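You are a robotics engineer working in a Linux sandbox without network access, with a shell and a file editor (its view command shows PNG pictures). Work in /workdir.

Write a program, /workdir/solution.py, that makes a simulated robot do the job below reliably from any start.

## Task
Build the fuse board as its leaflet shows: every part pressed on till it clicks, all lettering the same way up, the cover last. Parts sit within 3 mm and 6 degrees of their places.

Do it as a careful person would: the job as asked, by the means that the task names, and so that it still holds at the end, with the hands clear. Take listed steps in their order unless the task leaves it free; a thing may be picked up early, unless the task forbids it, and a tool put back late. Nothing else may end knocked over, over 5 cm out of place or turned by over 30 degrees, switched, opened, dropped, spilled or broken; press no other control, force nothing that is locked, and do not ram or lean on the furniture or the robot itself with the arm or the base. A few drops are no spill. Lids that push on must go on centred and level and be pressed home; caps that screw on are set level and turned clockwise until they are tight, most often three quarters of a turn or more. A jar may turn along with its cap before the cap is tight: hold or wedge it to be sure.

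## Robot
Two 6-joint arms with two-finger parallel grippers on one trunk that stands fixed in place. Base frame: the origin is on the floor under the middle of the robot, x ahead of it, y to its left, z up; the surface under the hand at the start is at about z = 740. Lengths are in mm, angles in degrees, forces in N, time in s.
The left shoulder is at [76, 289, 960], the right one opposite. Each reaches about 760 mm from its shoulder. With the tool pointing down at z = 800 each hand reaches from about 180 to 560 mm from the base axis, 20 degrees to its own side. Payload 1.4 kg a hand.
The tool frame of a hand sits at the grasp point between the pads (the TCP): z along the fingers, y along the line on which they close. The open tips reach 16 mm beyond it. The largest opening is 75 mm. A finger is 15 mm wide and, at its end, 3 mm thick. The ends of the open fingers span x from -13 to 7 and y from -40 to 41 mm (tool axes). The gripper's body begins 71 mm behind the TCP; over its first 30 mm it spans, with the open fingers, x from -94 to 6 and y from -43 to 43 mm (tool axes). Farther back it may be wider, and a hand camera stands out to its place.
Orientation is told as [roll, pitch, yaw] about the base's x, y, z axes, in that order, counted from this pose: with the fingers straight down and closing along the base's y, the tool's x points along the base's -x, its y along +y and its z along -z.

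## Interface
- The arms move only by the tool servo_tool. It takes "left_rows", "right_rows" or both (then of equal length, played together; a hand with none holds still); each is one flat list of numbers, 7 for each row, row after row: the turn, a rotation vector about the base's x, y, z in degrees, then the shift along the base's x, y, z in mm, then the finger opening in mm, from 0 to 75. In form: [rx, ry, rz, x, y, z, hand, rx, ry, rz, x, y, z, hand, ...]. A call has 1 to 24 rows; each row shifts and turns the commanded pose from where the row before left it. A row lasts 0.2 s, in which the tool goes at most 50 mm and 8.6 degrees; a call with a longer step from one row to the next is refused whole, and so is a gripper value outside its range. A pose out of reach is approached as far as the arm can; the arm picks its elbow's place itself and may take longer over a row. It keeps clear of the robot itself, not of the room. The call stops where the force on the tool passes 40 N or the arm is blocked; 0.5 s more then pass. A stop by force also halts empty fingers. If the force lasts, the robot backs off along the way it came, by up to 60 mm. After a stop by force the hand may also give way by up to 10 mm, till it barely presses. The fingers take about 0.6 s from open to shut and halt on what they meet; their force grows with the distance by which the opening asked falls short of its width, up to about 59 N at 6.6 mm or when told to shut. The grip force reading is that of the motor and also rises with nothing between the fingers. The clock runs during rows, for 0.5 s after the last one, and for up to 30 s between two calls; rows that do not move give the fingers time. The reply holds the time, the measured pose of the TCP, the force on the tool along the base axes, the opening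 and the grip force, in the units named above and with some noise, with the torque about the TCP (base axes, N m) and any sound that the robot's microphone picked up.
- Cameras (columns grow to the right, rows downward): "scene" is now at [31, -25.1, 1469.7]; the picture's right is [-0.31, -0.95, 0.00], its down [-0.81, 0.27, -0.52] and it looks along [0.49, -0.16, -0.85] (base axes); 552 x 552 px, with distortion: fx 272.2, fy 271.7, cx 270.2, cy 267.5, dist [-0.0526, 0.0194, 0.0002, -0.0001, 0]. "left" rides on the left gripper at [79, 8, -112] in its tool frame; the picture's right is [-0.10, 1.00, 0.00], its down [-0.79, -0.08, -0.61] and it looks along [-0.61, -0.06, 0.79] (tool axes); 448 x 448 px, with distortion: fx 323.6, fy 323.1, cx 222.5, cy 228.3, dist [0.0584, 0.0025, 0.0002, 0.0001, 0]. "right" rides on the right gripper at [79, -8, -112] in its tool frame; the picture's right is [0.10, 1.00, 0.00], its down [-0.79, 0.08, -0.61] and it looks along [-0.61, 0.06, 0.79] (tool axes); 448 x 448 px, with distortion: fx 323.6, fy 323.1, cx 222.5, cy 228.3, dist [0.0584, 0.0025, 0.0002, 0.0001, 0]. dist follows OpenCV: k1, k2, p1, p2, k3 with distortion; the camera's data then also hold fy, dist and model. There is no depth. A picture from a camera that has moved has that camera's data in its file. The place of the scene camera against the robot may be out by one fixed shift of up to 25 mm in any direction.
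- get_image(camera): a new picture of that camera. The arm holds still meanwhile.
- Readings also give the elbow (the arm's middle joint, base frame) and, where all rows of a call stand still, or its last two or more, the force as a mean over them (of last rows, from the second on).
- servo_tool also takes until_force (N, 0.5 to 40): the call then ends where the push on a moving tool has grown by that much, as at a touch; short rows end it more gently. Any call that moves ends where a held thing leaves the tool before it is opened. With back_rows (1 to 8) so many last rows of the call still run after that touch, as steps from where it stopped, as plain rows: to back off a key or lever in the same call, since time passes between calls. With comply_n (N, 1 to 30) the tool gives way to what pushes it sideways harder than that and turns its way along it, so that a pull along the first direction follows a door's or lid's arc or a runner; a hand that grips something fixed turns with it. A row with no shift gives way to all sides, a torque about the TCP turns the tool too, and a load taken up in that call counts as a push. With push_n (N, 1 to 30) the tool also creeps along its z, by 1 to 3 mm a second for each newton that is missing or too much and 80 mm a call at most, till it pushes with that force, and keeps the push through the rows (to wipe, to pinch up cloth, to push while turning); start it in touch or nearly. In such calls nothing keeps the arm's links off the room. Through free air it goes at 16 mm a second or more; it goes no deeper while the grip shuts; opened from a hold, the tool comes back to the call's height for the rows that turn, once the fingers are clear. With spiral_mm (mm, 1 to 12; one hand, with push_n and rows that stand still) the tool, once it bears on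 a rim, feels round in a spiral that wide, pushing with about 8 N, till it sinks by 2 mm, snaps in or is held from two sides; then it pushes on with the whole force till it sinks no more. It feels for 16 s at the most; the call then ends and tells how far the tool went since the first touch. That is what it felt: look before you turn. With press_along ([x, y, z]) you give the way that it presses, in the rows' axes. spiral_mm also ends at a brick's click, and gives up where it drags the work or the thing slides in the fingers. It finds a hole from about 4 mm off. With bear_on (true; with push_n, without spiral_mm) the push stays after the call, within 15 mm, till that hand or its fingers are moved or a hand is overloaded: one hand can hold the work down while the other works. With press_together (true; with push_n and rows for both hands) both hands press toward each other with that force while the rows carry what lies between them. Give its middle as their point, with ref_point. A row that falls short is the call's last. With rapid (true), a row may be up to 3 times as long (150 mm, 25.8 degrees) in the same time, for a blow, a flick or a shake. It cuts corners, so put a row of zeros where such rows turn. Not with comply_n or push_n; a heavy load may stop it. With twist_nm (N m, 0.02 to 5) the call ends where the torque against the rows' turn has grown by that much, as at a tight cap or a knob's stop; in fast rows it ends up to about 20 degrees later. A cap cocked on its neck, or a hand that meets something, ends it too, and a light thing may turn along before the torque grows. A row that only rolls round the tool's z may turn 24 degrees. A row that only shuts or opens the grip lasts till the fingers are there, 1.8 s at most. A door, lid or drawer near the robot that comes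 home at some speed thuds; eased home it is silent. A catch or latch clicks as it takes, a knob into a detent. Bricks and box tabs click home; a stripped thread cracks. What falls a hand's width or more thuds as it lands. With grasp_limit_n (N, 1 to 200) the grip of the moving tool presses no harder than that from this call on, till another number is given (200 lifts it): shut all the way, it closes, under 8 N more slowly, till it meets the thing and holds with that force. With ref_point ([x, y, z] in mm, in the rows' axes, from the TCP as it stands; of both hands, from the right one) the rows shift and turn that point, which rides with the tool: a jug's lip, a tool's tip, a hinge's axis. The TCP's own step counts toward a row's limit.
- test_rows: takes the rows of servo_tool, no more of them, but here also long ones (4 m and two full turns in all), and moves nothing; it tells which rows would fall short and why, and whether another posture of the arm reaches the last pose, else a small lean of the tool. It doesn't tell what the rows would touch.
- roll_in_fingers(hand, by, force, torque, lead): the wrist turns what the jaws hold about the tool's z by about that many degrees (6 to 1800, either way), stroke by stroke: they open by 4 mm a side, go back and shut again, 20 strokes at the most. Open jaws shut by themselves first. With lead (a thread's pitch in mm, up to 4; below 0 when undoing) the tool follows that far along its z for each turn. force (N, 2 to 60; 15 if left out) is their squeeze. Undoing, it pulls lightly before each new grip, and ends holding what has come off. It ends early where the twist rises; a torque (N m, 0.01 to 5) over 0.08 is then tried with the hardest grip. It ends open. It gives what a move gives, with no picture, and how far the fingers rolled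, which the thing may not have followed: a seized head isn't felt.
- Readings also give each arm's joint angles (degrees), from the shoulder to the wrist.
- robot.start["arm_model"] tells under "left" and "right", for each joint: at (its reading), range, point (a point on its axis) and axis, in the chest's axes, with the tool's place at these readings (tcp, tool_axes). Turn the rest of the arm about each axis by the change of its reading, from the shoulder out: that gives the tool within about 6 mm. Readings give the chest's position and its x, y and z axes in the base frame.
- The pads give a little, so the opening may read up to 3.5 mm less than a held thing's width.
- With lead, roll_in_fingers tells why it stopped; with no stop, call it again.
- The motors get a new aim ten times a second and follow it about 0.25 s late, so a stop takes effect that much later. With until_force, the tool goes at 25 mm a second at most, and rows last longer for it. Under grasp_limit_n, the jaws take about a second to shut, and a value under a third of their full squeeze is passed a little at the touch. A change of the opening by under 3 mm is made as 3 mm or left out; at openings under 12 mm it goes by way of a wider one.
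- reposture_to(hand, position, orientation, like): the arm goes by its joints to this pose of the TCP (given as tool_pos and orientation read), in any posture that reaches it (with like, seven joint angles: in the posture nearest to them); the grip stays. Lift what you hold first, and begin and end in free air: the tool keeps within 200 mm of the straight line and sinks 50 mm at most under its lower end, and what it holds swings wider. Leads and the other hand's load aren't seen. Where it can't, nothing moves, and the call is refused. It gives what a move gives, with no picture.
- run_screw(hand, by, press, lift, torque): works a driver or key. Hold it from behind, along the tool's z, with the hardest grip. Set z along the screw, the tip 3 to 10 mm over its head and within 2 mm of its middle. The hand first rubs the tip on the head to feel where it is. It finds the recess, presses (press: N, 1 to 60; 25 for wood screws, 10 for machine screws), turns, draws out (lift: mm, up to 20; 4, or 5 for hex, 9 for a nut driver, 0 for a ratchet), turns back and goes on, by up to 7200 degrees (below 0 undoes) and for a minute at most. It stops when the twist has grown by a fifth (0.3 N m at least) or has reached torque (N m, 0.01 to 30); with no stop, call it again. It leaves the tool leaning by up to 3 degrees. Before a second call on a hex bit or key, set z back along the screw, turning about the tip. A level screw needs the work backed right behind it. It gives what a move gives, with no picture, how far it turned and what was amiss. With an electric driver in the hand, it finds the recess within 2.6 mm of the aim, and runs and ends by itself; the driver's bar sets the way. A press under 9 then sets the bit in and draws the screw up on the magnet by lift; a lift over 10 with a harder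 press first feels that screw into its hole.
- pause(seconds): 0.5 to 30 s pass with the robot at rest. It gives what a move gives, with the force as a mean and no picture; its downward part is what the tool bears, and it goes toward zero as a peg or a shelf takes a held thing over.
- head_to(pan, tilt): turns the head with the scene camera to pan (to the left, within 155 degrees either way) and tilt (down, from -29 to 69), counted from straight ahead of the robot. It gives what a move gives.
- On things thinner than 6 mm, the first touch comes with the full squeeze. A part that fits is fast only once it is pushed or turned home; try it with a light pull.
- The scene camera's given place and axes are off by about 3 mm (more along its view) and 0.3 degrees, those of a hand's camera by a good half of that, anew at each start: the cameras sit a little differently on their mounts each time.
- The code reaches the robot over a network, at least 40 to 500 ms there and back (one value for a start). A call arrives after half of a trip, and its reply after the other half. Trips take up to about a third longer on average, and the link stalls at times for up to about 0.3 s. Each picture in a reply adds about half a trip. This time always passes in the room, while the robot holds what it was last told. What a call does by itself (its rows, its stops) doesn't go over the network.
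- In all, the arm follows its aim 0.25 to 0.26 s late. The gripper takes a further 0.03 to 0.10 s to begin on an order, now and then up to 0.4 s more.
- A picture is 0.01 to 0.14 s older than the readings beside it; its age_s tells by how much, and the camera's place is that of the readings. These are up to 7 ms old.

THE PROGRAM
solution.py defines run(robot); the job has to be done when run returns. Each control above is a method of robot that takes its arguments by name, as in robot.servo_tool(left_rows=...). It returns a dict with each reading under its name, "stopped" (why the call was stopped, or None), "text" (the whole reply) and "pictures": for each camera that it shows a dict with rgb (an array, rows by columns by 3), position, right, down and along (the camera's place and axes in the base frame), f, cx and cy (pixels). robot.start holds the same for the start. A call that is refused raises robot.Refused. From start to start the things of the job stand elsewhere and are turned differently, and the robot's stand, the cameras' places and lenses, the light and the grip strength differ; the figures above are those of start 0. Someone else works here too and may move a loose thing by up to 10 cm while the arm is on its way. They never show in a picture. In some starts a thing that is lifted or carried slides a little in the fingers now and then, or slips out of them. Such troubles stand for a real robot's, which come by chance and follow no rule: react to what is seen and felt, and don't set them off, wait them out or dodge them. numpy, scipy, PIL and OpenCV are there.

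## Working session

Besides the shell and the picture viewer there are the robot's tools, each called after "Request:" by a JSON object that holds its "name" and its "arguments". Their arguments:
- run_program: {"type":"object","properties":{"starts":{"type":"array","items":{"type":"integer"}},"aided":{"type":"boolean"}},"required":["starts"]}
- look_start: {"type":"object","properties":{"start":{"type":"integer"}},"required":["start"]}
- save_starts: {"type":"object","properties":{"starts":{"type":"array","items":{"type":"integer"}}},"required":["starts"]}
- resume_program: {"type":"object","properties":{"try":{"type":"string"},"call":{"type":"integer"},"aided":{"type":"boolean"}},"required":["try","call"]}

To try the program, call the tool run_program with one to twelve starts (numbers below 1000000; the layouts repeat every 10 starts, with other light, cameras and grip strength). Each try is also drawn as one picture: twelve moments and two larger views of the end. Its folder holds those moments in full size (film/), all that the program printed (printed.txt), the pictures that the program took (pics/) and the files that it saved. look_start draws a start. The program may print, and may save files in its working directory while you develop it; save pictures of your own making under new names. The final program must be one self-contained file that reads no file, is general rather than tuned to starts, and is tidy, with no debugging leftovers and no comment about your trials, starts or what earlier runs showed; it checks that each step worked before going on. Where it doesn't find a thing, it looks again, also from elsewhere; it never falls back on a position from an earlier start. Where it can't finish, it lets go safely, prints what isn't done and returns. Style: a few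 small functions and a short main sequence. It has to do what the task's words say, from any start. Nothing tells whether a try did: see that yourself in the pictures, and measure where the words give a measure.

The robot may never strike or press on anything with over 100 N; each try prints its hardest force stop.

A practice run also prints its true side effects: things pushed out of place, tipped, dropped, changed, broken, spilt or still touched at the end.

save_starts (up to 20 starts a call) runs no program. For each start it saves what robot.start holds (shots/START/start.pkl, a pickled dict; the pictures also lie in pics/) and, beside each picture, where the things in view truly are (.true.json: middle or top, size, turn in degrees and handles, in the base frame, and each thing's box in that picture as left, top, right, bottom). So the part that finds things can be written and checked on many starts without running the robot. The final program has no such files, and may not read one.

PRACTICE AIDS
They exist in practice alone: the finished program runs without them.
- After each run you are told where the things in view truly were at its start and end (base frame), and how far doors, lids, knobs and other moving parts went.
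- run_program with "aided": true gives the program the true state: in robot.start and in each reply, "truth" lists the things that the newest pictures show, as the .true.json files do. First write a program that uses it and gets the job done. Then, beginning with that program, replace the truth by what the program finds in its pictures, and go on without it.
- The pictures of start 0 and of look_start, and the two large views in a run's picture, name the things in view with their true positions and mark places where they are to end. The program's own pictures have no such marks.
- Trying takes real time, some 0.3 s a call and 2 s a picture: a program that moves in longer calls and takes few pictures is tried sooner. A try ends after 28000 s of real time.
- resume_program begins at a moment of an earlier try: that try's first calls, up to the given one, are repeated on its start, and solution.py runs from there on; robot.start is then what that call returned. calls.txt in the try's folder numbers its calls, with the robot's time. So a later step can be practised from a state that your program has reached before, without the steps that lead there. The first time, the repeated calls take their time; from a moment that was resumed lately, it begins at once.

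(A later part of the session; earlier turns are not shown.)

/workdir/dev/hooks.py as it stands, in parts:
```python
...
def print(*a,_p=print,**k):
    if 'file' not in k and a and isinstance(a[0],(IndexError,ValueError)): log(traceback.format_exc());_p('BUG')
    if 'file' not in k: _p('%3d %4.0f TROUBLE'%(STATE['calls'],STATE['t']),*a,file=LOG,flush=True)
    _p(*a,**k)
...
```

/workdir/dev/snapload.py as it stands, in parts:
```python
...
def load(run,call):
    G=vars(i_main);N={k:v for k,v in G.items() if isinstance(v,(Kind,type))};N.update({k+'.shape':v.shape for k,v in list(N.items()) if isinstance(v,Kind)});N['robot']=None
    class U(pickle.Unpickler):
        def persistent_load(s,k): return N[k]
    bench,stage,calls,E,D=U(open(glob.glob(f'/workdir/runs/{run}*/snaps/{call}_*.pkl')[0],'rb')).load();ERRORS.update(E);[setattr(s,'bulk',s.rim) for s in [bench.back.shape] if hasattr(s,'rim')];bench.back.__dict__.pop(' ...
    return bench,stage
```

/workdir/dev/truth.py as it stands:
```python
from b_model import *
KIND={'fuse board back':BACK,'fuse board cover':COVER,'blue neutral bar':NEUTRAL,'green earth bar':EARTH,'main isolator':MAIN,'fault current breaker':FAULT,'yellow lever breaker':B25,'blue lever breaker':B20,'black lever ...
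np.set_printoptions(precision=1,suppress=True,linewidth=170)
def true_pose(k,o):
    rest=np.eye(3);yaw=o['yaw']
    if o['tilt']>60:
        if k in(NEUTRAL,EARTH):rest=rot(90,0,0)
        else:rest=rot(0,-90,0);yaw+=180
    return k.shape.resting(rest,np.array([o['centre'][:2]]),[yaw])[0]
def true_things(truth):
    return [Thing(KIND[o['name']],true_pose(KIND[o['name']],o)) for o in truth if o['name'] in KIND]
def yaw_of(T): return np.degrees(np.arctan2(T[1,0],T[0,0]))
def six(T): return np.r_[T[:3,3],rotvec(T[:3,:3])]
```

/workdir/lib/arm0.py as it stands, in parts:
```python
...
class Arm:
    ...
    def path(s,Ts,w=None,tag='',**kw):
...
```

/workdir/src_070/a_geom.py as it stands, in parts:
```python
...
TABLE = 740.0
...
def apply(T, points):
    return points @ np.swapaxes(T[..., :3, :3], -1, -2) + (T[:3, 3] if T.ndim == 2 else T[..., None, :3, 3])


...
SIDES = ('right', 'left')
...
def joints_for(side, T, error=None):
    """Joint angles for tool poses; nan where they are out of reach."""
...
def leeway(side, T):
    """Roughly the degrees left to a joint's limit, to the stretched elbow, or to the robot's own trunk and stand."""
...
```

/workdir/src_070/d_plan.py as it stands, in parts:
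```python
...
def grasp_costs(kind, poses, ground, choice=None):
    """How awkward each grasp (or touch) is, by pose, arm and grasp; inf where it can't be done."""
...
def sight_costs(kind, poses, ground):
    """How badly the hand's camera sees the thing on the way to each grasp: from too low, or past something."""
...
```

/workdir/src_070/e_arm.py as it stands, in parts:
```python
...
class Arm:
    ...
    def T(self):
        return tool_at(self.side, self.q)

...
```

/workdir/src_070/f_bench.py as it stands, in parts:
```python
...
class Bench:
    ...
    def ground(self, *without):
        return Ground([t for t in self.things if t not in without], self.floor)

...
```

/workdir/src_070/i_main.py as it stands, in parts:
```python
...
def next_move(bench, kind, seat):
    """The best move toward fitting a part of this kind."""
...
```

Request:
{"name": "run_program", "arguments": {"starts": [400,401,402,403,404,405,406,407,408,409,410,411], "aided": false}}

```text
start 400: the program ran to its end; ended at 1563 s after 692 calls; force stops 0; side effects: none; picture: runs/072_start400/film.png
truly, at the start (base frame, mm): fuse board back middle [454.0, -106.0, 752.0], turned 174.0 degrees; blue neutral bar middle [355.0, -254.0, 746.0], turned 179.0 degrees; green earth bar middle [474.0, -263.0, 746.0], turned -151.0 degrees; main isolator middle [581.0, -471.0, 758.0], turned -115.0 degrees; yellow lever breaker middle [358.0, 87.0, 778.0], turned -67.0 degrees; blue lever breaker middle [517.0, 88.0, 778.0], turned -87.0 degrees; black lever breaker middle [508.0, 35.0, 778.0], turned -103.0 degrees; black lever breaker middle [382.0, 20.0, 778.0], turned -101.0 degrees; green lever breaker middle [594.0, 204.0, 778.0], turned -80.0 degrees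; green lever breaker middle [441.0, 187.0, 778.0], turned -61.0 degrees; fuse board cover middle [370.0, -433.0, 771.0], turned -88.0 degrees; screw foot middle [405.0, 330.0, 766.0], turned -90.0 degrees; screw foot middle [485.0, 330.0, 766.0], turned -90.0 degrees; thick pine block middle [445.0, 370.0, 753.0], turned -90.0 degrees; screw foot middle [405.0, 410.0, 766.0], turned -90.0 degrees; screw foot middle [485.0, 410.0, 766.0], turned -90.0 degrees
truly, at the end (base frame, mm): fuse board back middle [435.0, -125.0, 752.0], turned 112.0 degrees; main isolator middle [463.0, -192.0, 783.0], turned 114.0 degrees; fault current breaker middle [449.0, -158.0, 783.0], turned 113.0 degrees; yellow lever breaker middle [439.0, -133.0, 783.0], turned 112.0 degrees; blue lever breaker middle [432.0, -117.0, 783.0], turned 111.0 degrees; black lever breaker middle [418.0, -83.0, 783.0], turned 111.0 degrees; black lever breaker middle [425.0, -100.0, 783.0], turned 112.0 degrees; green lever breaker middle [405.0, -50.0, 783.0], turned 112.0 degrees; green lever breaker middle [412.0, -67.0, 783.0], turned 111.0 degrees; fuse board cover middle [435.0, -125.0, 784.0], turned -68.0 degrees; screw foot middle [405.0, 410.0, 766.0], turned -90.0 degrees; screw foot middle [405.0, 330.0, 766.0], turned -90.0 degrees; thick pine block middle [445.0, 370.0, 753.0], turned -90.0 degrees; screw foot middle [485.0, 410.0, 766.0], turned -90.0 degrees; screw foot middle [485.0, 330.0, 766.0], turned -90.0 degrees; cabinet floor panel middle [464.0, 650.0, 749.0], turned -90.0 degrees
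the right arm stopped in row 1 (right hand): the held thing left the tool; the commanded pose is now the measured one
The fuse board is built.

start 401: the program ran to its end; ended at 1599 s after 714 calls; force stops 0; side effects: none; picture: runs/072_start401/film.png
truly, at the start (base frame, mm): fuse board back middle [473.0, -194.0, 752.0], turned -92.0 degrees; blue neutral bar middle [498.0, -413.0, 746.0], turned 82.0 degrees; green earth bar middle [554.0, 128.0, 746.0], turned 30.0 degrees; main isolator middle [630.0, -574.0, 758.0], turned 95.0 degrees; fault current breaker middle [590.0, -383.0, 758.0], turned 140.0 degrees; yellow lever breaker middle [361.0, 28.0, 778.0], turned -103.0 degrees; blue lever breaker middle [501.0, 53.0, 778.0], turned -99.0 degrees; black lever breaker middle [606.0, -44.0, 778.0], turned -73.0 degrees; black lever breaker middle [466.0, -6.0, 778.0], turned -79.0 degrees; green lever breaker middle [691.0, 60.0, 778.0], turned -64.0 degrees; green lever breaker middle [340.0, 114.0, 778.0], turned -104.0 degrees; fuse board cover middle [364.0, -456.0, 771.0], turned -75.0 degrees; screw foot middle [405.0, 360.0, 766.0], turned -90.0 degrees; screw foot middle [405.0, 280.0, 766.0], turned -90.0 degrees; thick pine block middle [445.0, 320.0, 753.0], turned -90.0 degrees; screw foot middle [485.0, 360.0, 766.0], turned -90.0 degrees
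truly, at the end (base frame, mm): fuse board back middle [476.0, -192.0, 752.0], turned -94.0 degrees; blue neutral bar middle [539.0, -152.0, 757.0], turned -94.0 degrees; main isolator middle [481.0, -120.0, 783.0], turned -94.0 degrees; fault current breaker middle [478.0, -156.0, 783.0], turned -94.0 degrees; yellow lever breaker middle [476.0, -183.0, 783.0], turned -94.0 degrees; blue lever breaker middle [475.0, -201.0, 783.0], turned -94.0 degrees; black lever breaker middle [472.0, -237.0, 783.0], turned -95.0 degrees; black lever breaker middle [473.0, -219.0, 783.0], turned -95.0 degrees; green lever breaker middle [469.0, -273.0, 783.0], turned -95.0 degrees; green lever breaker middle [471.0, -255.0, 783.0], turned -95.0 degrees; fuse board cover middle [476.0, -192.0, 784.0], turned 86.0 degrees; screw foot middle [405.0, 360.0, 766.0], turned -90.0 degrees; screw foot middle [405.0, 280.0, 766.0], turned -90.0 degrees; thick pine block middle [445.0, 320.0, 753.0], turned -90.0 degrees; screw foot middle [485.0, 360.0, 766.0], turned -90.0 degrees; cabinet floor panel middle [464.0, 600.0, 749.0], turned -90.0 degrees
the green earth bar is not where it should be
the green earth bar is not as expected
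The fuse board is built.

start 402: the program ran to its end; ended at 1559 s after 800 calls; force stops 0; side effects: none; picture: runs/072_start402/film.png
truly, at the start (base frame, mm): fuse board back middle [516.0, -132.0, 752.0], turned -90.0 degrees; blue neutral bar middle [307.0, -69.0, 746.0], turned -166.0 degrees; green earth bar middle [360.0, -177.0, 746.0], turned 74.0 degrees; main isolator middle [659.0, -378.0, 758.0], turned 103.0 degrees; fault current breaker middle [538.0, -324.0, 758.0], turned 38.0 degrees; yellow lever breaker middle [468.0, 123.0, 778.0], turned -94.0 degrees; blue lever breaker middle [592.0, 87.0, 778.0], turned -73.0 degrees; black lever breaker middle [529.0, 15.0, 778.0], turned -76.0 degrees; black lever breaker middle [408.0, 19.0, 778.0], turned -107.0 degrees; green lever breaker middle [363.0, 118.0, 778.0], turned -124.0 degrees; fuse board cover middle [379.0, -423.0, 771.0], turned -95.0 degrees; screw foot middle [405.0, 330.0, 766.0], turned -90.0 degrees; screw foot middle [485.0, 330.0, 766.0], turned -90.0 degrees; thick pine block middle [445.0, 370.0, 753.0], turned -90.0 degrees; screw foot middle [405.0, 410.0, 766.0], turned -90.0 degrees; leg socket middle [580.0, 317.0, 759.0], turned -93.0 degrees
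truly, at the end (base frame, mm): fuse board back middle [499.0, -158.0, 752.0], turned -78.0 degrees; blue neutral bar middle [548.0, -101.0, 757.0], turned -78.0 degrees; main isolator middle [484.0, -87.0, 783.0], turned -77.0 degrees; fault current breaker middle [491.0, -123.0, 783.0], turned -77.0 degrees; yellow lever breaker middle [497.0, -149.0, 783.0], turned -78.0 degrees; blue lever breaker middle [501.0, -166.0, 783.0], turned -78.0 degrees; black lever breaker middle [509.0, -202.0, 783.0], turned -78.0 degrees; black lever breaker middle [505.0, -184.0, 783.0], turned -78.0 degrees; green lever breaker middle [516.0, -237.0, 783.0], turned -78.0 degrees; green lever breaker middle [512.0, -219.0, 783.0], turned -78.0 degrees; fuse board cover middle [499.0, -158.0, 784.0], turned 102.0 degrees; screw foot middle [405.0, 410.0, 766.0], turned -90.0 degrees; screw foot middle [405.0, 330.0, 766.0], turned -90.0 degrees; thick pine block middle [445.0, 370.0, 753.0], turned -90.0 degrees; screw foot middle [485.0, 410.0, 766.0], turned -90.0 degrees; screw foot middle [485.0, 330.0, 766.0], turned -90.0 degrees
the right arm stopped in row 5 (right hand): the held thing left the tool; the commanded pose is now the measured one
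the right arm stopped in row 6 (right hand): the held thing left the tool; the commanded pose is now the measured one
the right arm does not reach there
the left arm stopped in row 8 (left hand): the held thing left the tool; the commanded pose is now the measured one
The fuse board is built.

start 403: the program ran to its end; ended at 1235 s after 644 calls; force stops 0; side effects: none; picture: runs/072_start403/film.png
truly, at the start (base frame, mm): fuse board back middle [448.0, -156.0, 752.0], turned 164.0 degrees; blue neutral bar middle [272.0, -144.0, 746.0], turned -123.0 degrees; green earth bar middle [257.0, 26.0, 746.0], turned 20.0 degrees; main isolator middle [502.0, -526.0, 758.0], turned -12.0 degrees; fault current breaker middle [523.0, -359.0, 758.0], turned -161.0 degrees; yellow lever breaker middle [369.0, 36.0, 778.0], turned -100.0 degrees; blue lever breaker middle [595.0, 52.0, 778.0], turned -102.0 degrees; black lever breaker middle [545.0, -7.0, 778.0], turned -82.0 degrees; black lever breaker middle [430.0, -12.0, 778.0], turned -95.0 degrees; green lever breaker middle [489.0, 151.0, 778.0], turned -52.0 degrees; green lever breaker middle [389.0, 108.0, 778.0], turned -66.0 degrees; fuse board cover middle [346.0, -449.0, 771.0], turned -83.0 degrees; screw foot middle [355.0, 360.0, 766.0], turned -90.0 degrees; screw foot middle [355.0, 280.0, 766.0], turned -90.0 degrees; screw foot middle [435.0, 360.0, 766.0], turned -90.0 degrees; thick pine block middle [395.0, 320.0, 753.0], turned -90.0 degrees
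truly, at the end (base frame, mm): fuse board back middle [443.0, -179.0, 752.0], turned 105.0 degrees; blue neutral bar middle [397.0, -238.0, 757.0], turned 104.0 degrees; green earth bar middle [374.0, -150.0, 757.0], turned 105.0 degrees; main isolator middle [461.0, -249.0, 783.0], turned 106.0 degrees; fault current breaker middle [452.0, -214.0, 783.0], turned 105.0 degrees; yellow lever breaker middle [446.0, -188.0, 783.0], turned 105.0 degrees; blue lever breaker middle [441.0, -170.0, 783.0], turned 104.0 degrees; black lever breaker middle [432.0, -135.0, 783.0], turned 104.0 degrees; black lever breaker middle [437.0, -153.0, 783.0], turned 104.0 degrees; green lever breaker middle [423.0, -101.0, 783.0], turned 104.0 degrees; green lever breaker middle [427.0, -118.0, 783.0], turned 104.0 degrees; fuse board cover middle [443.0, -179.0, 784.0], turned 105.0 degrees; screw foot middle [355.0, 360.0, 766.0], turned -90.0 degrees; screw foot middle [355.0, 280.0, 766.0], turned -90.0 degrees; screw foot middle [435.0, 360.0, 766.0], turned -90.0 degrees; thick pine block middle [395.0, 320.0, 753.0], turned -90.0 degrees
the right arm stopped in row 5 (right hand): the held thing left the tool; the commanded pose is now the measured one
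The fuse board is built.

start 404: the program ran to its end; ended at 1394 s after 720 calls; force stops 0; side effects: none; picture: runs/072_start404/film.png
truly, at the start (base frame, mm): fuse board back middle [369.0, -137.0, 752.0], turned -93.0 degrees; blue neutral bar middle [230.0, 25.0, 746.0], turned -180.0 degrees; green earth bar middle [481.0, -299.0, 746.0], turned -58.0 degrees; main isolator middle [476.0, -404.0, 758.0], turned -93.0 degrees; fault current breaker middle [518.0, -143.0, 758.0], turned 12.0 degrees; yellow lever breaker middle [274.0, 121.0, 778.0], turned -91.0 degrees; blue lever breaker middle [494.0, 99.0, 778.0], turned -89.0 degrees; black lever breaker middle [480.0, 58.0, 778.0], turned -79.0 degrees; black lever breaker middle [352.0, 43.0, 778.0], turned -53.0 degrees; green lever breaker middle [467.0, 153.0, 778.0], turned -66.0 degrees; green lever breaker middle [345.0, 186.0, 778.0], turned -91.0 degrees; fuse board cover middle [301.0, -424.0, 771.0], turned -82.0 degrees; screw foot middle [385.0, 410.0, 766.0], turned -90.0 degrees; screw foot middle [305.0, 410.0, 766.0], turned -90.0 degrees; thick pine block middle [345.0, 370.0, 753.0], turned -90.0 degrees; screw foot middle [385.0, 330.0, 766.0], turned -90.0 degrees
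truly, at the end (base frame, mm): fuse board back middle [365.0, -144.0, 752.0], turned -72.0 degrees; blue neutral bar middle [408.0, -82.0, 757.0], turned -72.0 degrees; main isolator middle [343.0, -75.0, 783.0], turned -71.0 degrees; fault current breaker middle [354.0, -109.0, 783.0], turned -72.0 degrees; yellow lever breaker middle [362.0, -135.0, 783.0], turned -72.0 degrees; blue lever breaker middle [368.0, -152.0, 783.0], turned -73.0 degrees; black lever breaker middle [379.0, -186.0, 783.0], turned -73.0 degrees; black lever breaker middle [373.0, -169.0, 783.0], turned -73.0 degrees; green lever breaker middle [390.0, -221.0, 783.0], turned -73.0 degrees; green lever breaker middle [384.0, -204.0, 783.0], turned -73.0 degrees; fuse board cover middle [365.0, -144.0, 784.0], turned -72.0 degrees; screw foot middle [305.0, 410.0, 766.0], turned -90.0 degrees; screw foot middle [305.0, 330.0, 766.0], turned -90.0 degrees; screw foot middle [385.0, 410.0, 766.0], turned -90.0 degrees; thick pine block middle [345.0, 370.0, 753.0], turned -90.0 degrees; screw foot middle [385.0, 330.0, 766.0], turned -90.0 degrees
The fuse board is built.

start 405: the program ran to its end; ended at 1358 s after 667 calls; force stops 0; side effects: none; picture: runs/072_start405/film.png
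truly, at the start (base frame, mm): fuse board back middle [470.0, -163.0, 752.0], turned 77.0 degrees; blue neutral bar middle [281.0, 12.0, 746.0], turned -88.0 degrees; green earth bar middle [255.0, -134.0, 746.0], turned -126.0 degrees; fault current breaker middle [265.0, -255.0, 758.0], turned -116.0 degrees; yellow lever breaker middle [341.0, 105.0, 778.0], turned -105.0 degrees; blue lever breaker middle [499.0, 92.0, 778.0], turned -92.0 degrees; black lever breaker middle [538.0, 9.0, 778.0], turned -63.0 degrees; black lever breaker middle [407.0, 18.0, 778.0], turned -90.0 degrees; green lever breaker middle [547.0, 200.0, 778.0], turned -121.0 degrees; green lever breaker middle [364.0, 205.0, 778.0], turned -72.0 degrees; fuse board cover middle [325.0, -422.0, 771.0], turned -90.0 degrees; screw foot middle [355.0, 410.0, 766.0], turned -90.0 degrees; screw foot middle [355.0, 330.0, 766.0], turned -90.0 degrees; screw foot middle [435.0, 410.0, 766.0], turned -90.0 degrees; thick pine block middle [395.0, 370.0, 753.0], turned -90.0 degrees; screw foot middle [435.0, 330.0, 766.0], turned -90.0 degrees
truly, at the end (base frame, mm): fuse board back middle [422.0, -157.0, 752.0], turned 109.0 degrees; green earth bar middle [351.0, -134.0, 757.0], turned 109.0 degrees; main isolator middle [445.0, -225.0, 783.0], turned 110.0 degrees; fault current breaker middle [434.0, -191.0, 783.0], turned 109.0 degrees; yellow lever breaker middle [425.0, -165.0, 784.0], turned 108.0 degrees; blue lever breaker middle [419.0, -148.0, 783.0], turned 108.0 degrees; black lever breaker middle [407.0, -114.0, 783.0], turned 108.0 degrees; black lever breaker middle [413.0, -131.0, 783.0], turned 108.0 degrees; green lever breaker middle [396.0, -80.0, 783.0], turned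 109.0 degrees; green lever breaker middle [402.0, -97.0, 783.0], turned 108.0 degrees; fuse board cover middle [422.0, -157.0, 784.0], turned 109.0 degrees; screw foot middle [355.0, 410.0, 766.0], turned -90.0 degrees; screw foot middle [355.0, 330.0, 766.0], turned -90.0 degrees; screw foot middle [435.0, 410.0, 766.0], turned -90.0 degrees; thick pine block middle [395.0, 370.0, 753.0], turned -90.0 degrees; screw foot middle [435.0, 330.0, 766.0], turned -90.0 degrees
The fuse board is built.

start 406: the program ran to its end; ended at 1432 s after 656 calls; force stops 0; side effects: none; picture: runs/072_start406/film.png
truly, at the start (base frame, mm): fuse board back middle [512.0, -153.0, 752.0], turned -94.0 degrees; blue neutral bar middle [313.0, -216.0, 746.0], turned -146.0 degrees; green earth bar middle [348.0, -103.0, 746.0], turned -32.0 degrees; main isolator middle [597.0, -469.0, 758.0], turned -47.0 degrees; fault current breaker middle [609.0, -326.0, 758.0], turned -178.0 degrees; yellow lever breaker middle [355.0, 86.0, 778.0], turned -70.0 degrees; blue lever breaker middle [539.0, 102.0, 778.0], turned -70.0 degrees; black lever breaker middle [572.0, 36.0, 778.0], turned -81.0 degrees; black lever breaker middle [411.0, 9.0, 778.0], turned -91.0 degrees; green lever breaker middle [654.0, 179.0, 778.0], turned -89.0 degrees; green lever breaker middle [557.0, 176.0, 778.0], turned -53.0 degrees; fuse board cover middle [391.0, -425.0, 771.0], turned -81.0 degrees; screw foot middle [405.0, 330.0, 766.0], turned -90.0 degrees; screw foot middle [485.0, 330.0, 766.0], turned -90.0 degrees; thick pine block middle [445.0, 370.0, 753.0], turned -90.0 degrees; screw foot middle [405.0, 410.0, 766.0], turned -90.0 degrees
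truly, at the end (base frame, mm): fuse board back middle [467.0, -138.0, 752.0], turned -77.0 degrees; main isolator middle [451.0, -68.0, 783.0], turned -76.0 degrees; fault current breaker middle [459.0, -103.0, 783.0], turned -77.0 degrees; yellow lever breaker middle [465.0, -129.0, 783.0], turned -78.0 degrees; blue lever breaker middle [469.0, -147.0, 783.0], turned -78.0 degrees; black lever breaker middle [477.0, -182.0, 783.0], turned -78.0 degrees; black lever breaker middle [473.0, -164.0, 783.0], turned -78.0 degrees; green lever breaker middle [485.0, -217.0, 783.0], turned -78.0 degrees; green lever breaker middle [481.0, -199.0, 783.0], turned -78.0 degrees; fuse board cover middle [467.0, -138.0, 784.0], turned 103.0 degrees; screw foot middle [405.0, 410.0, 766.0], turned -90.0 degrees; screw foot middle [405.0, 330.0, 766.0], turned -90.0 degrees; thick pine block middle [445.0, 370.0, 753.0], turned -90.0 degrees; screw foot middle [485.0, 410.0, 766.0], turned -90.0 degrees; screw foot middle [485.0, 330.0, 766.0], turned -90.0 degrees; cabinet floor panel middle [464.0, 650.0, 749.0], turned -90.0 degrees
The fuse board is built.

start 407: the program ran to its end; ended at 1626 s after 769 calls; force stops 1, the hardest at 40 N; side effects: none; picture: runs/072_start407/film.png
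truly, at the start (base frame, mm): fuse board back middle [494.0, -150.0, 752.0], turned 1.0 degrees; blue neutral bar middle [333.0, -211.0, 746.0], turned -89.0 degrees; green earth bar middle [321.0, -3.0, 746.0], turned -167.0 degrees; main isolator middle [585.0, -462.0, 758.0], turned 102.0 degrees; fault current breaker middle [569.0, -316.0, 758.0], turned 20.0 degrees; yellow lever breaker middle [456.0, -19.0, 778.0], turned -83.0 degrees; blue lever breaker middle [558.0, 104.0, 778.0], turned -113.0 degrees; black lever breaker middle [591.0, -12.0, 778.0], turned -107.0 degrees; black lever breaker middle [418.0, 74.0, 778.0], turned -66.0 degrees; green lever breaker middle [719.0, 132.0, 778.0], turned -63.0 degrees; green lever breaker middle [517.0, 46.0, 778.0], turned -101.0 degrees; fuse board cover middle [370.0, -415.0, 771.0], turned 82.0 degrees; screw foot middle [405.0, 330.0, 766.0], turned -90.0 degrees; screw foot middle [485.0, 330.0, 766.0], turned -90.0 degrees; thick pine block middle [445.0, 370.0, 753.0], turned -90.0 degrees; screw foot middle [405.0, 410.0, 766.0], turned -90.0 degrees
truly, at the end (base frame, mm): fuse board back middle [465.0, -163.0, 752.0], turned -76.0 degrees; main isolator middle [448.0, -93.0, 783.0], turned -75.0 degrees; fault current breaker middle [456.0, -128.0, 783.0], turned -75.0 degrees; yellow lever breaker middle [463.0, -154.0, 783.0], turned -76.0 degrees; blue lever breaker middle [467.0, -172.0, 783.0], turned -77.0 degrees; black lever breaker middle [476.0, -207.0, 783.0], turned -77.0 degrees; black lever breaker middle [472.0, -189.0, 783.0], turned -77.0 degrees; green lever breaker middle [485.0, -242.0, 783.0], turned -77.0 degrees; green lever breaker middle [480.0, -224.0, 783.0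], turned -77.0 degrees; fuse board cover middle [465.0, -163.0, 784.0], turned -76.0 degrees; screw foot middle [405.0, 410.0, 766.0], turned -90.0 degrees; screw foot middle [405.0, 330.0, 766.0], turned -90.0 degrees; thick pine block middle [445.0, 370.0, 753.0], turned -90.0 degrees; screw foot middle [485.0, 410.0, 766.0], turned -90.0 degrees; screw foot middle [485.0, 330.0, 766.0], turned -90.0 degrees; cabinet floor panel middle [464.0, 650.0, 749.0], turned -90.0 degrees
the blue neutral bar is held too low
the right arm stopped in row 6 (right hand): the held thing left the tool; the commanded pose is now the measured one
the left arm does not reach there
the left arm stopped in row 6 (left hand): the force on the tool passed its limit at 40 N (the readings are from after the stop); the commanded pose is now the measured one
the left arm does not reach there
the left arm is off its way
the green breaker is not where it should be
the left arm is off its way
the left arm does not reach there
The fuse board is built.

start 408: the program ran to its end; ended at 1472 s after 699 calls; force stops 0; side effects: none; picture: runs/072_start408/film.png
truly, at the start (base frame, mm): fuse board back middle [409.0, -131.0, 752.0], turned -85.0 degrees; blue neutral bar middle [544.0, -35.0, 746.0], turned -70.0 degrees; green earth bar middle [272.0, -206.0, 746.0], turned -108.0 degrees; main isolator middle [539.0, -502.0, 758.0], turned -68.0 degrees; fault current breaker middle [501.0, -314.0, 758.0], turned 124.0 degrees; yellow lever breaker middle [269.0, 92.0, 778.0], turned -104.0 degrees; blue lever breaker middle [425.0, 80.0, 778.0], turned -73.0 degrees; black lever breaker middle [527.0, 45.0, 778.0], turned -80.0 degrees; black lever breaker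 middle [419.0, 22.0, 778.0], turned -93.0 degrees; green lever breaker middle [472.0, 156.0, 778.0], turned -63.0 degrees; green lever breaker middle [375.0, 162.0, 778.0], turned -98.0 degrees; fuse board cover middle [329.0, -420.0, 771.0], turned -101.0 degrees; screw foot middle [355.0, 410.0, 766.0], turned -90.0 degrees; screw foot middle [355.0, 330.0, 766.0], turned -90.0 degrees; thick pine block middle [395.0, 370.0, 753.0], turned -90.0 degrees; screw foot middle [435.0, 410.0, 766.0], turned -90.0 degrees
truly, at the end (base frame, mm): fuse board back middle [432.0, -147.0, 752.0], turned -75.0 degrees; blue neutral bar middle [479.0, -88.0, 757.0], turned -75.0 degrees; main isolator middle [414.0, -78.0, 783.0], turned -74.0 degrees; fault current breaker middle [423.0, -112.0, 783.0], turned -75.0 degrees; yellow lever breaker middle [430.0, -138.0, 783.0], turned -75.0 degrees; blue lever breaker middle [435.0, -156.0, 783.0], turned -76.0 degrees; black lever breaker middle [444.0, -191.0, 783.0], turned -76.0 degrees; black lever breaker middle [439.0, -173.0, 783.0], turned -76.0 degrees; green lever breaker middle [453.0, -225.0, 783.0], turned -76.0 degrees; green lever breaker middle [449.0, -208.0, 783.0], turned -76.0 degrees; fuse board cover middle [432.0, -147.0, 784.0], turned 105.0 degrees; screw foot middle [355.0, 410.0, 766.0], turned -90.0 degrees; screw foot middle [355.0, 330.0, 766.0], turned -90.0 degrees; thick pine block middle [395.0, 370.0, 753.0], turned -90.0 degrees; screw foot middle [435.0, 410.0, 766.0], turned -90.0 degrees; screw foot middle [435.0, 330.0, 766.0], turned -90.0 degrees
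The fuse board is built.

start 409: the program ran to its end; ended at 1509 s after 660 calls; force stops 0; side effects: none; picture: runs/072_start409/film.png
truly, at the start (base frame, mm): fuse board back middle [482.0, -199.0, 752.0], turned -179.0 degrees; blue neutral bar middle [341.0, -33.0, 746.0], turned 104.0 degrees; green earth bar middle [331.0, -210.0, 746.0], turned 96.0 degrees; fault current breaker middle [540.0, -437.0, 758.0], turned 8.0 degrees; yellow lever breaker middle [404.0, 81.0, 778.0], turned -77.0 degrees; blue lever breaker middle [586.0, 86.0, 778.0], turned -104.0 degrees; black lever breaker middle [504.0, 40.0, 778.0], turned -92.0 degrees; black lever breaker middle [476.0, -42.0, 778.0], turned -122.0 degrees; green lever breaker middle [486.0, 214.0, 778.0], turned -69.0 degrees; green lever breaker middle [441.0, 156.0, 778.0], turned -100.0 degrees; fuse board cover middle [388.0, -430.0, 771.0], turned -84.0 degrees; screw foot middle [405.0, 410.0, 766.0], turned -90.0 degrees; screw foot middle [405.0, 330.0, 766.0], turned -90.0 degrees; thick pine block middle [445.0, 370.0, 753.0], turned -90.0 degrees; screw foot middle [485.0, 410.0, 766.0], turned -90.0 degrees; screw foot middle [485.0, 330.0, 766.0], turned -90.0 degrees
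truly, at the end (base frame, mm): fuse board back middle [475.0, -180.0, 752.0], turned -94.0 degrees; main isolator middle [480.0, -108.0, 783.0], turned -93.0 degrees; fault current breaker middle [477.0, -144.0, 783.0], turned -93.0 degrees; yellow lever breaker middle [475.0, -171.0, 783.0], turned -93.0 degrees; blue lever breaker middle [474.0, -189.0, 783.0], turned -94.0 degrees; black lever breaker middle [472.0, -224.0, 783.0], turned -94.0 degrees; black lever breaker middle [473.0, -206.0, 783.0], turned -94.0 degrees; green lever breaker middle [469.0, -260.0, 783.0], turned -94.0 degrees; green lever breaker middle [470.0, -242.0, 783.0], turned -94.0 degrees; fuse board cover middle [475.0, -180.0, 784.0], turned 86.0 degrees; screw foot middle [405.0, 410.0, 766.0], turned -90.0 degrees; screw foot middle [405.0, 330.0, 766.0], turned -90.0 degrees; thick pine block middle [445.0, 370.0, 753.0], turned -90.0 degrees; screw foot middle [485.0, 410.0, 766.0], turned -90.0 degrees; screw foot middle [485.0, 330.0, 766.0], turned -90.0 degrees; cabinet floor panel middle [464.0, 650.0, 749.0], turned -90.0 degrees
The fuse board is built.

start 410: the program ran to its end; ended at 1560 s after 818 calls; force stops 0; side effects: none; picture: runs/072_start410/film.png
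truly, at the start (base frame, mm): fuse board back middle [454.0, -106.0, 752.0], turned 174.0 degrees; blue neutral bar middle [355.0, -254.0, 746.0], turned 179.0 degrees; green earth bar middle [474.0, -263.0, 746.0], turned -151.0 degrees; main isolator middle [581.0, -471.0, 758.0], turned -115.0 degrees; fault current breaker middle [586.0, -358.0, 758.0], turned 96.0 degrees; yellow lever breaker middle [358.0, 87.0, 778.0], turned -67.0 degrees; blue lever breaker middle [517.0, 88.0, 778.0], turned -87.0 degrees; black lever breaker middle [508.0, 35.0, 778.0], turned -103.0 degrees; black lever breaker middle [382.0, 20.0, 778.0], turned -101.0 degrees; green lever breaker middle [594.0, 204.0, 778.0], turned -80.0 degrees; green lever breaker middle [441.0, 187.0, 778.0], turned -61.0 degrees; fuse board cover middle [370.0, -433.0, 771.0], turned -88.0 degrees; screw foot middle [405.0, 330.0, 766.0], turned -90.0 degrees; screw foot middle [485.0, 330.0, 766.0], turned -90.0 degrees; thick pine block middle [445.0, 370.0, 753.0], turned -90.0 degrees; screw foot middle [405.0, 410.0, 766.0], turned -90.0 degrees
truly, at the end (base frame, mm): fuse board back middle [441.0, -122.0, 752.0], turned 112.0 degrees; main isolator middle [467.0, -189.0, 783.0], turned 112.0 degrees; fault current breaker middle [454.0, -156.0, 783.0], turned 112.0 degrees; yellow lever breaker middle [444.0, -131.0, 783.0], turned 112.0 degrees; blue lever breaker middle [437.0, -114.0, 783.0], turned 112.0 degrees; black lever breaker middle [424.0, -80.0, 783.0], turned 112.0 degrees; black lever breaker middle [431.0, -97.0, 783.0], turned 111.0 degrees; green lever breaker middle [411.0, -47.0, 783.0], turned 112.0 degrees; green lever breaker middle [418.0, -64.0, 783.0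], turned 112.0 degrees; fuse board cover middle [441.0, -122.0, 784.0], turned -69.0 degrees; screw foot middle [405.0, 410.0, 766.0], turned -90.0 degrees; screw foot middle [405.0, 330.0, 766.0], turned -90.0 degrees; thick pine block middle [445.0, 370.0, 753.0], turned -90.0 degrees; screw foot middle [485.0, 410.0, 766.0], turned -90.0 degrees; screw foot middle [485.0, 330.0, 766.0], turned -90.0 degrees; cabinet floor panel middle [464.0, 650.0, 749.0], turned -90.0 degrees
the green earth bar is not as expected
the main isolator is not as expected
the green breaker does not click
The fuse board is built.

start 411: the program ran to its end; ended at 1400 s after 724 calls; force stops 0; side effects: none; picture: runs/072_start411/film.png
truly, at the start (base frame, mm): fuse board back middle [473.0, -194.0, 752.0], turned -92.0 degrees; blue neutral bar middle [498.0, -413.0, 746.0], turned 82.0 degrees; green earth bar middle [554.0, 128.0, 746.0], turned 30.0 degrees; main isolator middle [630.0, -574.0, 758.0], turned 95.0 degrees; fault current breaker middle [590.0, -383.0, 758.0], turned 140.0 degrees; yellow lever breaker middle [361.0, 28.0, 778.0], turned -103.0 degrees; blue lever breaker middle [501.0, 53.0, 778.0], turned -99.0 degrees; black lever breaker middle [606.0, -44.0, 778.0], turned -73.0 degrees; black lever breaker middle [466.0, -6.0, 778.0], turned -79.0 degrees; green lever breaker middle [691.0, 60.0, 778.0], turned -64.0 degrees; green lever breaker middle [340.0, 114.0, 778.0], turned -104.0 degrees; fuse board cover middle [364.0, -456.0, 771.0], turned -75.0 degrees; screw foot middle [405.0, 360.0, 766.0], turned -90.0 degrees; screw foot middle [405.0, 280.0, 766.0], turned -90.0 degrees; thick pine block middle [445.0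, 320.0, 753.0], turned -90.0 degrees; screw foot middle [485.0, 360.0, 766.0], turned -90.0 degrees
truly, at the end (base frame, mm): fuse board back middle [477.0, -191.0, 752.0], turned -95.0 degrees; main isolator middle [483.0, -119.0, 783.0], turned -94.0 degrees; fault current breaker middle [480.0, -155.0, 783.0], turned -94.0 degrees; yellow lever breaker middle [477.0, -182.0, 783.0], turned -94.0 degrees; blue lever breaker middle [476.0, -200.0, 783.0], turned -95.0 degrees; black lever breaker middle [473.0, -236.0, 783.0], turned -95.0 degrees; black lever breaker middle [474.0, -218.0, 783.0], turned -95.0 degrees; green lever breaker middle [470.0, -272.0, 783.0], turned -95.0 degrees; green lever breaker middle [471.0, -254.0, 783.0], turned -95.0 degrees; fuse board cover middle [477.0, -191.0, 784.0], turned 85.0 degrees; screw foot middle [405.0, 360.0, 766.0], turned -90.0 degrees; screw foot middle [405.0, 280.0, 766.0], turned -90.0 degrees; thick pine block middle [445.0, 320.0, 753.0], turned -90.0 degrees; screw foot middle [485.0, 360.0, 766.0], turned -90.0 degrees; cabinet floor panel middle [464.0, 600.0, 749.0], turned -90.0 degrees; screw foot middle [485.0, 280.0, 766.0], turned -90.0 degrees
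the left arm does not reach there
the green earth bar is not as expected
The fuse board is built.
```

```bash
cd /workdir && ls runs/072_start405 runs/072_start405/film | head -40; grep -c . runs/072_start405/calls.txt; grep -n -i "snap\|pop" runs/072_start405/calls.txt | cut -c1-200 | head -20; head -5 runs/072_start405/calls.txt | cut -c1-300
```

```text
runs/072_start405:
calls.txt
film
film.png
pics
printed.txt
solution.py

runs/072_start405/film:
00_0s.png
01_53s.png
02_137s.png
03_206s.png
04_363s.png
05_510s.png
06_648s.png
07_760s.png
08_955s.png
09_1069s.png
10_1272s.png
11_1358s.png
667
1 0.9 s reposture_to
2 1.8 s reposture_to
3 6.3 s servo_tool
4 9.3 s servo_tool
5 10.5 s head_to
```

View /workdir/runs/072_start405/film.png

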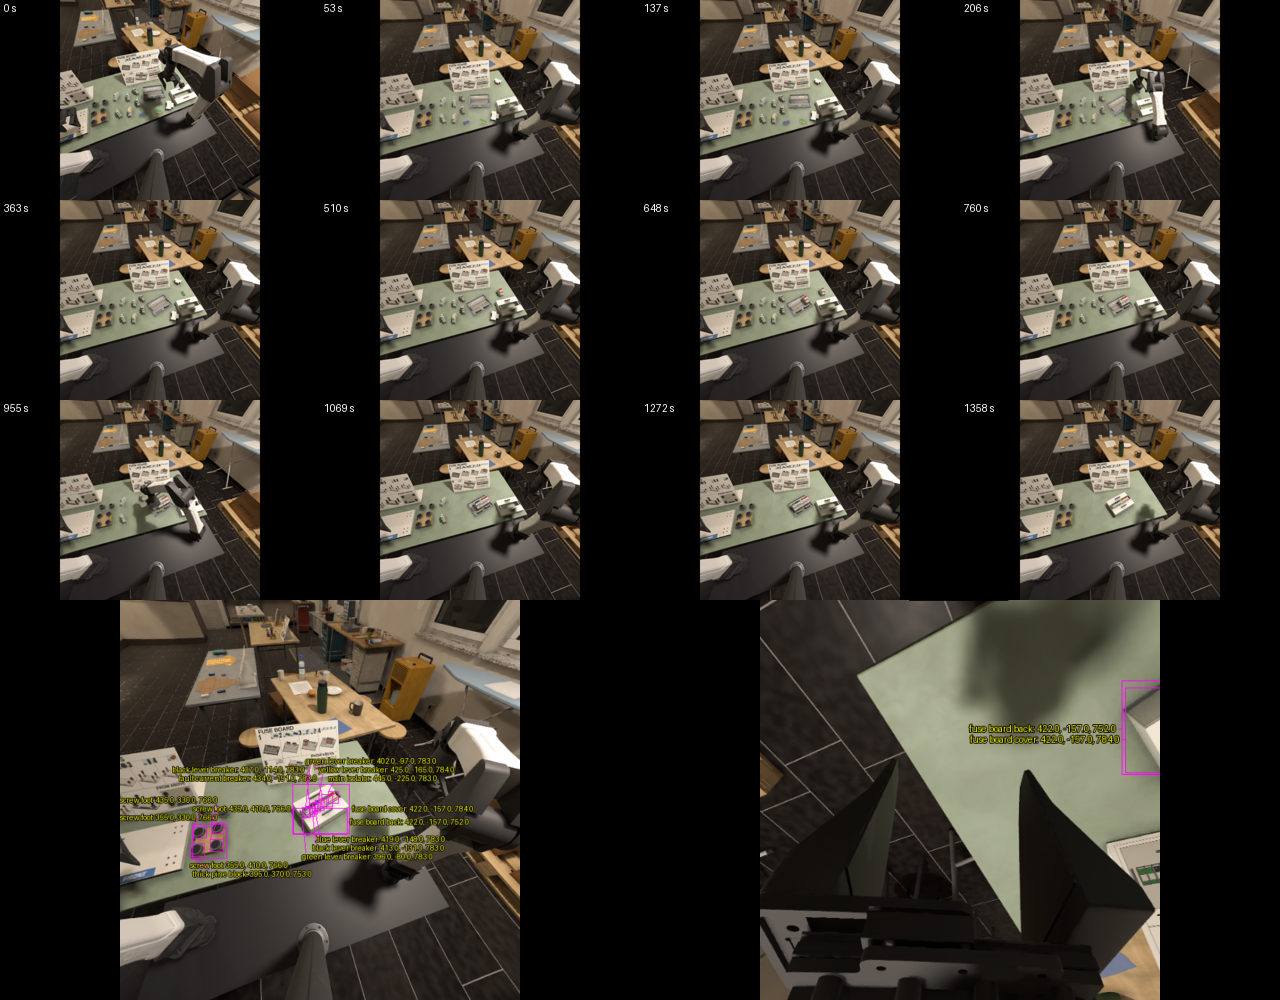

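```bash
cd /workdir && cp solution.py solution_072.py && cat dev/snapload.py && sed -n 1,200p tplan.py
```

```text
import sys;sys.path[:0]=['/workdir/src','/workdir/dev']
import glob,pickle
import i_main
from i_main import *
from truth import *
def load(run,call):
    G=vars(i_main);N={k:v for k,v in G.items() if isinstance(v,(Kind,type))};N.update({k+'.shape':v.shape for k,v in list(N.items()) if isinstance(v,Kind)});N['robot']=None
    class U(pickle.Unpickler):
        def persistent_load(s,k): return N[k]
    bench,stage,calls,E,D=U(open(glob.glob(f'/workdir/runs/{run}*/snaps/{call}_*.pkl')[0],'rb')).load();ERRORS.update(E);[setattr(s,'bulk',s.rim) for s in [bench.back.shape] if hasattr(s,'rim')];bench.back.__dict__.pop('dislike',0);bench.back.__dict__.setdefault('failed',[]);bench.__dict__.setdefault('doubts',0)
    return bench,stage
"""tplan.py first last [kinds]: geometry-only runs on varied layouts"""
import sys;sys.path[:0]=['/workdir/src','/workdir/dev']
import time
from pl import *
def varied(n):
    b=layout(n%10);rng=np.random.default_rng(n)
    if n<10: return b
    if n>=100:
        for t in b.things[::-1]*2:
            if t.kind is LEAFLET: continue
            room=b.ground(t).room;d,a=(50,15) if t.kind is COVER else (35,180) if t.kind is BACK else (45,20) if t.kind in BREAKERS else (70,180)
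            for _ in range(300):
                U=nudged(t.T,np.r_[rng.uniform(-d,d,2),0,0,0,rng.uniform(-a,a)],t.middle);m=apply(U,t.shape.mid)
                if min(norm((m-S)[:2]) for S in SHOULDER.values())<680 and room[cells(apply(U,t.shape.bulk))].min()>14 and room[cells(apply(U,t.shape.points))].min()>14: t.T=U;break
        return b
    for t in b.things[::-1]:
        if t.kind in (LEAFLET,BACK): continue
        room=b.ground(t).room;d,a=(25,10) if t.kind is COVER else (20,25) if t.kind in BREAKERS else (30,180)
        for _ in range(200):
            U=nudged(t.T,np.r_[rng.uniform(-d,d,2),0,0,0,rng.uniform(-a,a)],t.middle)
            if room[cells(apply(U,t.shape.corners))].min()>14 and room[cells(apply(U,t.shape.points))].min()>14: t.T=U;break
    return b
def check(b,m):
    g=m.grasp;U=backed(m.thing.T@g.T,75)
    try:
        route(m.side,PARK[m.side],U,hand_points(g.opening),b.ground())
        if not m.final and g.opening: route(m.side,lifted(m.side,m.thing.T@g.T,30)[-1],raised(m.goal@g.T,25),np.vstack([hand_points(0),apply(inv(g.T),m.thing.shape.bulk)]),b.ground(m.thing))
        if m.final:
            kind=m.thing.kind;way=way_in(kind);gr=b.ground(m.thing);seat=inv(b.board.T)@m.goal;tool=lambda c:b.board.T@off_seat(kind,seat,c)@g.T
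            above=way[0,:6].copy();above[2]=max(above[2]+10,8-gr.clearance(apply(m.goal,kind.shape.bulk),16))
            route(m.side,lifted(m.side,m.thing.T@g.T,30)[-1],tool(above),np.vstack([hand_points(0),apply(inv(g.T),kind.shape.bulk)]),gr)
            W=min(leeway(m.side,np.array([tool(c[:6]) for c in [above,*way]])));b.worst=min(getattr(b,'worst',99),W)
            if W<0: raise Trouble('way')
        return True
    except Trouble as e: m.thing.kind.failed.append((m.side,g))
def simulate(n,stop=99,verbose=False):
    b=varied(n);out=[];total=0;unh=[]
    for k in (*SMALL,COVER,BACK): k.failed=[]
    while b.steps and len(STEPS)-len(b.steps)<stop:
        kind,seat=b.steps[0];line='';ok=False
        for i in range(12):
            try: m=next_move(b,kind,seat)
            except Trouble as e: line+=' NONE';break
            g=m.grasp;t=m.thing;lean=lambda T:np.degrees(np.arccos(-(T@g.T)[2,2].clip(-1,1)))
            good=check(b,m);total+=1
            if t is b.board: unh.append('%d:%.0f>%.0f'%(len(STEPS)-len(b.steps),unhandy(t.T),unhandy(m.goal)))
            line+=' [%s%s %s%+.0f c%.0f%s]'%('' if t.kind is kind else t.kind.name[:5]+' ',m.side[0],getattr(g,'axis','DRAG'),getattr(g,'angle',norm(m.goal[:3,3]-t.T[:3,3])),m.cost,'' if good else ' NOROUTE')
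            if good:
                t.T=m.goal
                if m.final: ok=True;break
        ts=[t] if ok else [t for t in b.things if t.kind is kind]
        if not ok or i>4 or verbose or 'NOROUTE' in line: out.append('   %s %s %s%s'%(kind.name[:8],ts[0].spot.round(),'' if ok else 'FAIL',line[:230]))
        b.things.remove(ts[0]);b.add(kind)
    return '%d: %d moves %s unh %.0f worst %.0f\n'%(n,total,' '.join(unh),unhandy(b.board.T),b.worst)+''.join(o+'\n' for o in out)
if __name__=='__main__':
    from multiprocessing import Pool
    ns=range(int(sys.argv[1]),int(sys.argv[2])) if ',' not in sys.argv[1] else [int(a) for a in sys.argv[1].split(',') if a]
    with Pool(2) as p:
        R=p.starmap(simulate,[(n,int(sys.argv[3]) if len(sys.argv)>3 else 99,len(sys.argv)>4) for n in ns],1)
    print(''.join(R),'moves',[int(r.split()[1]) for r in R],'fails',sum('FAIL' in r for r in R),'of',len(R))
```

```bash
cd /workdir && cat runs/072_start405/printed.txt | cut -c1-200; ls runs/072_start405/pics | tail -8; ls runs/071_start337/snaps | sort -n | tail -12
```

```text
The fuse board is built.
690_right.json
690_right.png
697_scene.json
697_scene.png
700_right.json
700_right.png
702_right.json
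702_right.png
573_1407.3.pkl
587_1439.7.pkl
603_1479.4.pkl
624_1534.6.pkl
638_1569.6.pkl
652_1603.9.pkl
678_1658.4.pkl
700_1711.5.pkl
714_1746.2.pkl
739_1804.0.pkl
752_1831.3.pkl
764_1861.9.pkl
```

```bash
cd /workdir && cat > dev/far.py <<'E'
import sys;sys.path[:0]=['/workdir/src','/workdir/dev']
from snapload import *
b,_=load(sys.argv[1],sys.argv[2]);kind=b.steps[0][0]
for t in [t for t in b.things if t.kind is kind]:
    g=b.ground(t);c=grasp_costs(kind,t.T[None],g)[0];s=sight_costs(kind,t.T[None],g)[0,0]
    print(t.spot)
    for k in np.argsort((c+s),None)[:14]:
        a,i=divmod(k,c.shape[1]);G=kind.grasps[i];T=t.T@G.T
        if np.isfinite(c[a,i]): print(' ',SIDES[a],G.axis,G.angle,G.T[:3,3].round(),'cost %.1f sight %.1f'%(c[a,i],s[i]),'q',joints_for(SIDES[a],T).round(),'free %.1f'%leeway(SIDES[a],T), 'low %.0f'%(apply(t.T,G.points)[:,2].min()-TABLE))
m=next_move(b,*b.steps[0]);print(m.side,m.thing.kind.name,getattr(m.grasp,'axis','drag'),getattr(m.grasp,'angle',0),m.cost)
E
python3 dev/far.py 071_start337 652; python3 dev/far.py 071_start333 470
```

```text
[719.  133.4]
  left x -52.5 [-0. -9. 61.] cost 5.2 sight 4.7 q [ 23.  76.  34.  23. 128.  35.] free 6.2 low 46
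  left x -45.0 [ -0. -36.  40.] cost 6.1 sight 4.9 q [ 23.  77.  31.  32. 123.  40.] free 4.7 low 24
  left x -60.0 [ -0. -10.  60.] cost 3.9 sight 8.4 q [ 24.  70.  51.   5. 133.  31.] free 14.7 low 37
  left x -52.5 [ -0. -37.  39.] cost 4.2 sight 8.4 q [ 25.  70.  50.  14. 129.  37.] free 14.1 low 24
  left x -60.0 [ -0. -38.  38.] cost 4.4 sight 12.9 q [ 26.  67.  61.  -1. 134.  33.] free 19.7 low 15
  left x -60.0 [-0. 18. 38.] cost 6.3 sight 11.6 q [ 22.  79.  37.   8. 131.  29.] free 7.6 low 15
left green breaker x -52.5 19.96526921736998
[546.6  -7.6]
  right y 30.0 [ 7.  0. 67.] cost 1.3 sight 0.0 q [ 19.  66.  52.  51.  60. 101.] free 15.2 low 49
  right x -22.5 [-0. -4. 64.] cost 1.3 sight 0.0 q [33. 61. 52. 41. 99. 22.] free 15.1 low 46
  right x -30.0 [-0. -5. 64.] cost 1.3 sight 0.1 q [ 34.  53.  69.  25. 103.  22.] free 23.5 low 46
  right y 37.5 [ 9.  0. 66.] cost 1.4 sight 0.0 q [ 17.  66.  55.  46.  53. 100.] free 16.7 low 49
  right y 22.5 [ 6.  0. 67.] cost 1.7 sight 0.0 q [ 21.  66.  48.  56.  68. 102.] free 13.0 low 49
  left y -37.5 [-8.  0. 70.] cost 1.2 sight 0.5 q [ 27.  60.  57.  37.  62. -48.] free 17.6 low 53
  right y 45.0 [10.  0. 65.] cost 1.8 sight 0.0 q [16. 68. 57. 43. 45. 99.] free 17.7 low 49
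  left x -30.0 [-0. -5. 64.] cost 1.9 sight 0.1 q [ 37.  64.  49.  43. 113.  41.] free 13.4 low 46
  left y -30.0 [-7.  0. 72.] cost 2.0 sight 0.0 q [ 29.  66.  42.  50.  69. -48.] free 10.0 low 55
  right x -22.5 [ -0. -32.  42.] cost 1.9 sight 0.1 q [ 35.  55.  68.  31. 100.  24.] free 23.0 low 24
  right x -15.0 [ -0. -31.  43.] cost 2.1 sight 0.0 q [34. 64. 51. 47. 96. 23.] free 14.4 low 25
  right y 30.0 [10.  0. 70.] cost 2.3 sight 0.0 q [ 18.  65.  52.  51.  60. 101.] free 15.2 low 52
  right x -30.0 [-0. 22. 42.] cost 2.3 sight 0.0 q [ 33.  62.  58.  28. 102.  21.] free 17.8 low 24
  right x -37.5 [-0. -7. 63.] cost 1.7 sight 0.7 q [ 36.  48.  82.  11. 106.  21.] free 29.9 low 46
[430.3 -11.8]
  right y 7.5 [ 3.  0. 68.] cost 0.0 sight 0.0 q [ 41.  49.  73.  48.  85. -45.] free 25.3 low 50
  right y 15.0 [ 5.  0. 68.] cost 0.2 sight 0.0 q [ 39.  44.  82.  38.  79. -46.] free 30.1 low 50
  left y -15.0 [-1.  0. 68.] cost 0.2 sight 0.0 q [ 41.  51.  69.  48.  80. -52.] free 23.5 low 50
  right y 0.0 [ 2.  0. 68.] cost 0.4 sight 0.0 q [ 43.  56.  61.  58.  90. -43.] free 19.6 low 51
  left y -7.5 [ 1.  0. 68.] cost 0.4 sight 0.0 q [ 43.  57.  59.  57.  86. -51.] free 18.3 low 50
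  right y 22.5 [ 6.  0. 67.] cost 0.4 sight 0.0 q [ 37.  39.  91.  29.  73. -47.] free 34.3 low 49
  left y -22.5 [-2.  0. 67.] cost 0.4 sight 0.0 q [ 39.  47.  78.  40.  74. -54.] free 27.8 low 49
  right x -7.5 [-0. -1. 65.] cost 0.6 sight 0.0 q [38. 50. 72. 47. 95. 41.] free 25.1 low 47
  left y -30.0 [-7.  0. 72.] cost 0.7 sight 0.0 q [ 36.  43.  85.  33.  67. -55.] free 31.5 low 55
  right y 30.0 [ 7.  0. 67.] cost 0.7 sight 0.0 q [ 34.  36.  98.  21.  67. -48.] free 38.0 low 49
  right x -15.0 [-0. -3. 65.] cost 0.8 sight 0.0 q [ 40.  44.  82.  38. 100.  43.] free 30.0 low 47
  left x -15.0 [-0. -3. 65.] cost 0.8 sight 0.0 q [ 42.  50.  72.  43. 101.  36.] free 25.0 low 47
  left x -7.5 [-0. -1. 65.] cost 0.9 sight 0.0 q [40. 57. 58. 56. 96. 35.] free 18.2 low 47
  left x -22.5 [-0. -4. 64.] cost 1.0 sight 0.0 q [ 43.  45.  83.  32. 106.  37.] free 30.5 low 46
right black breaker y 7.5 6.194897334878449
```

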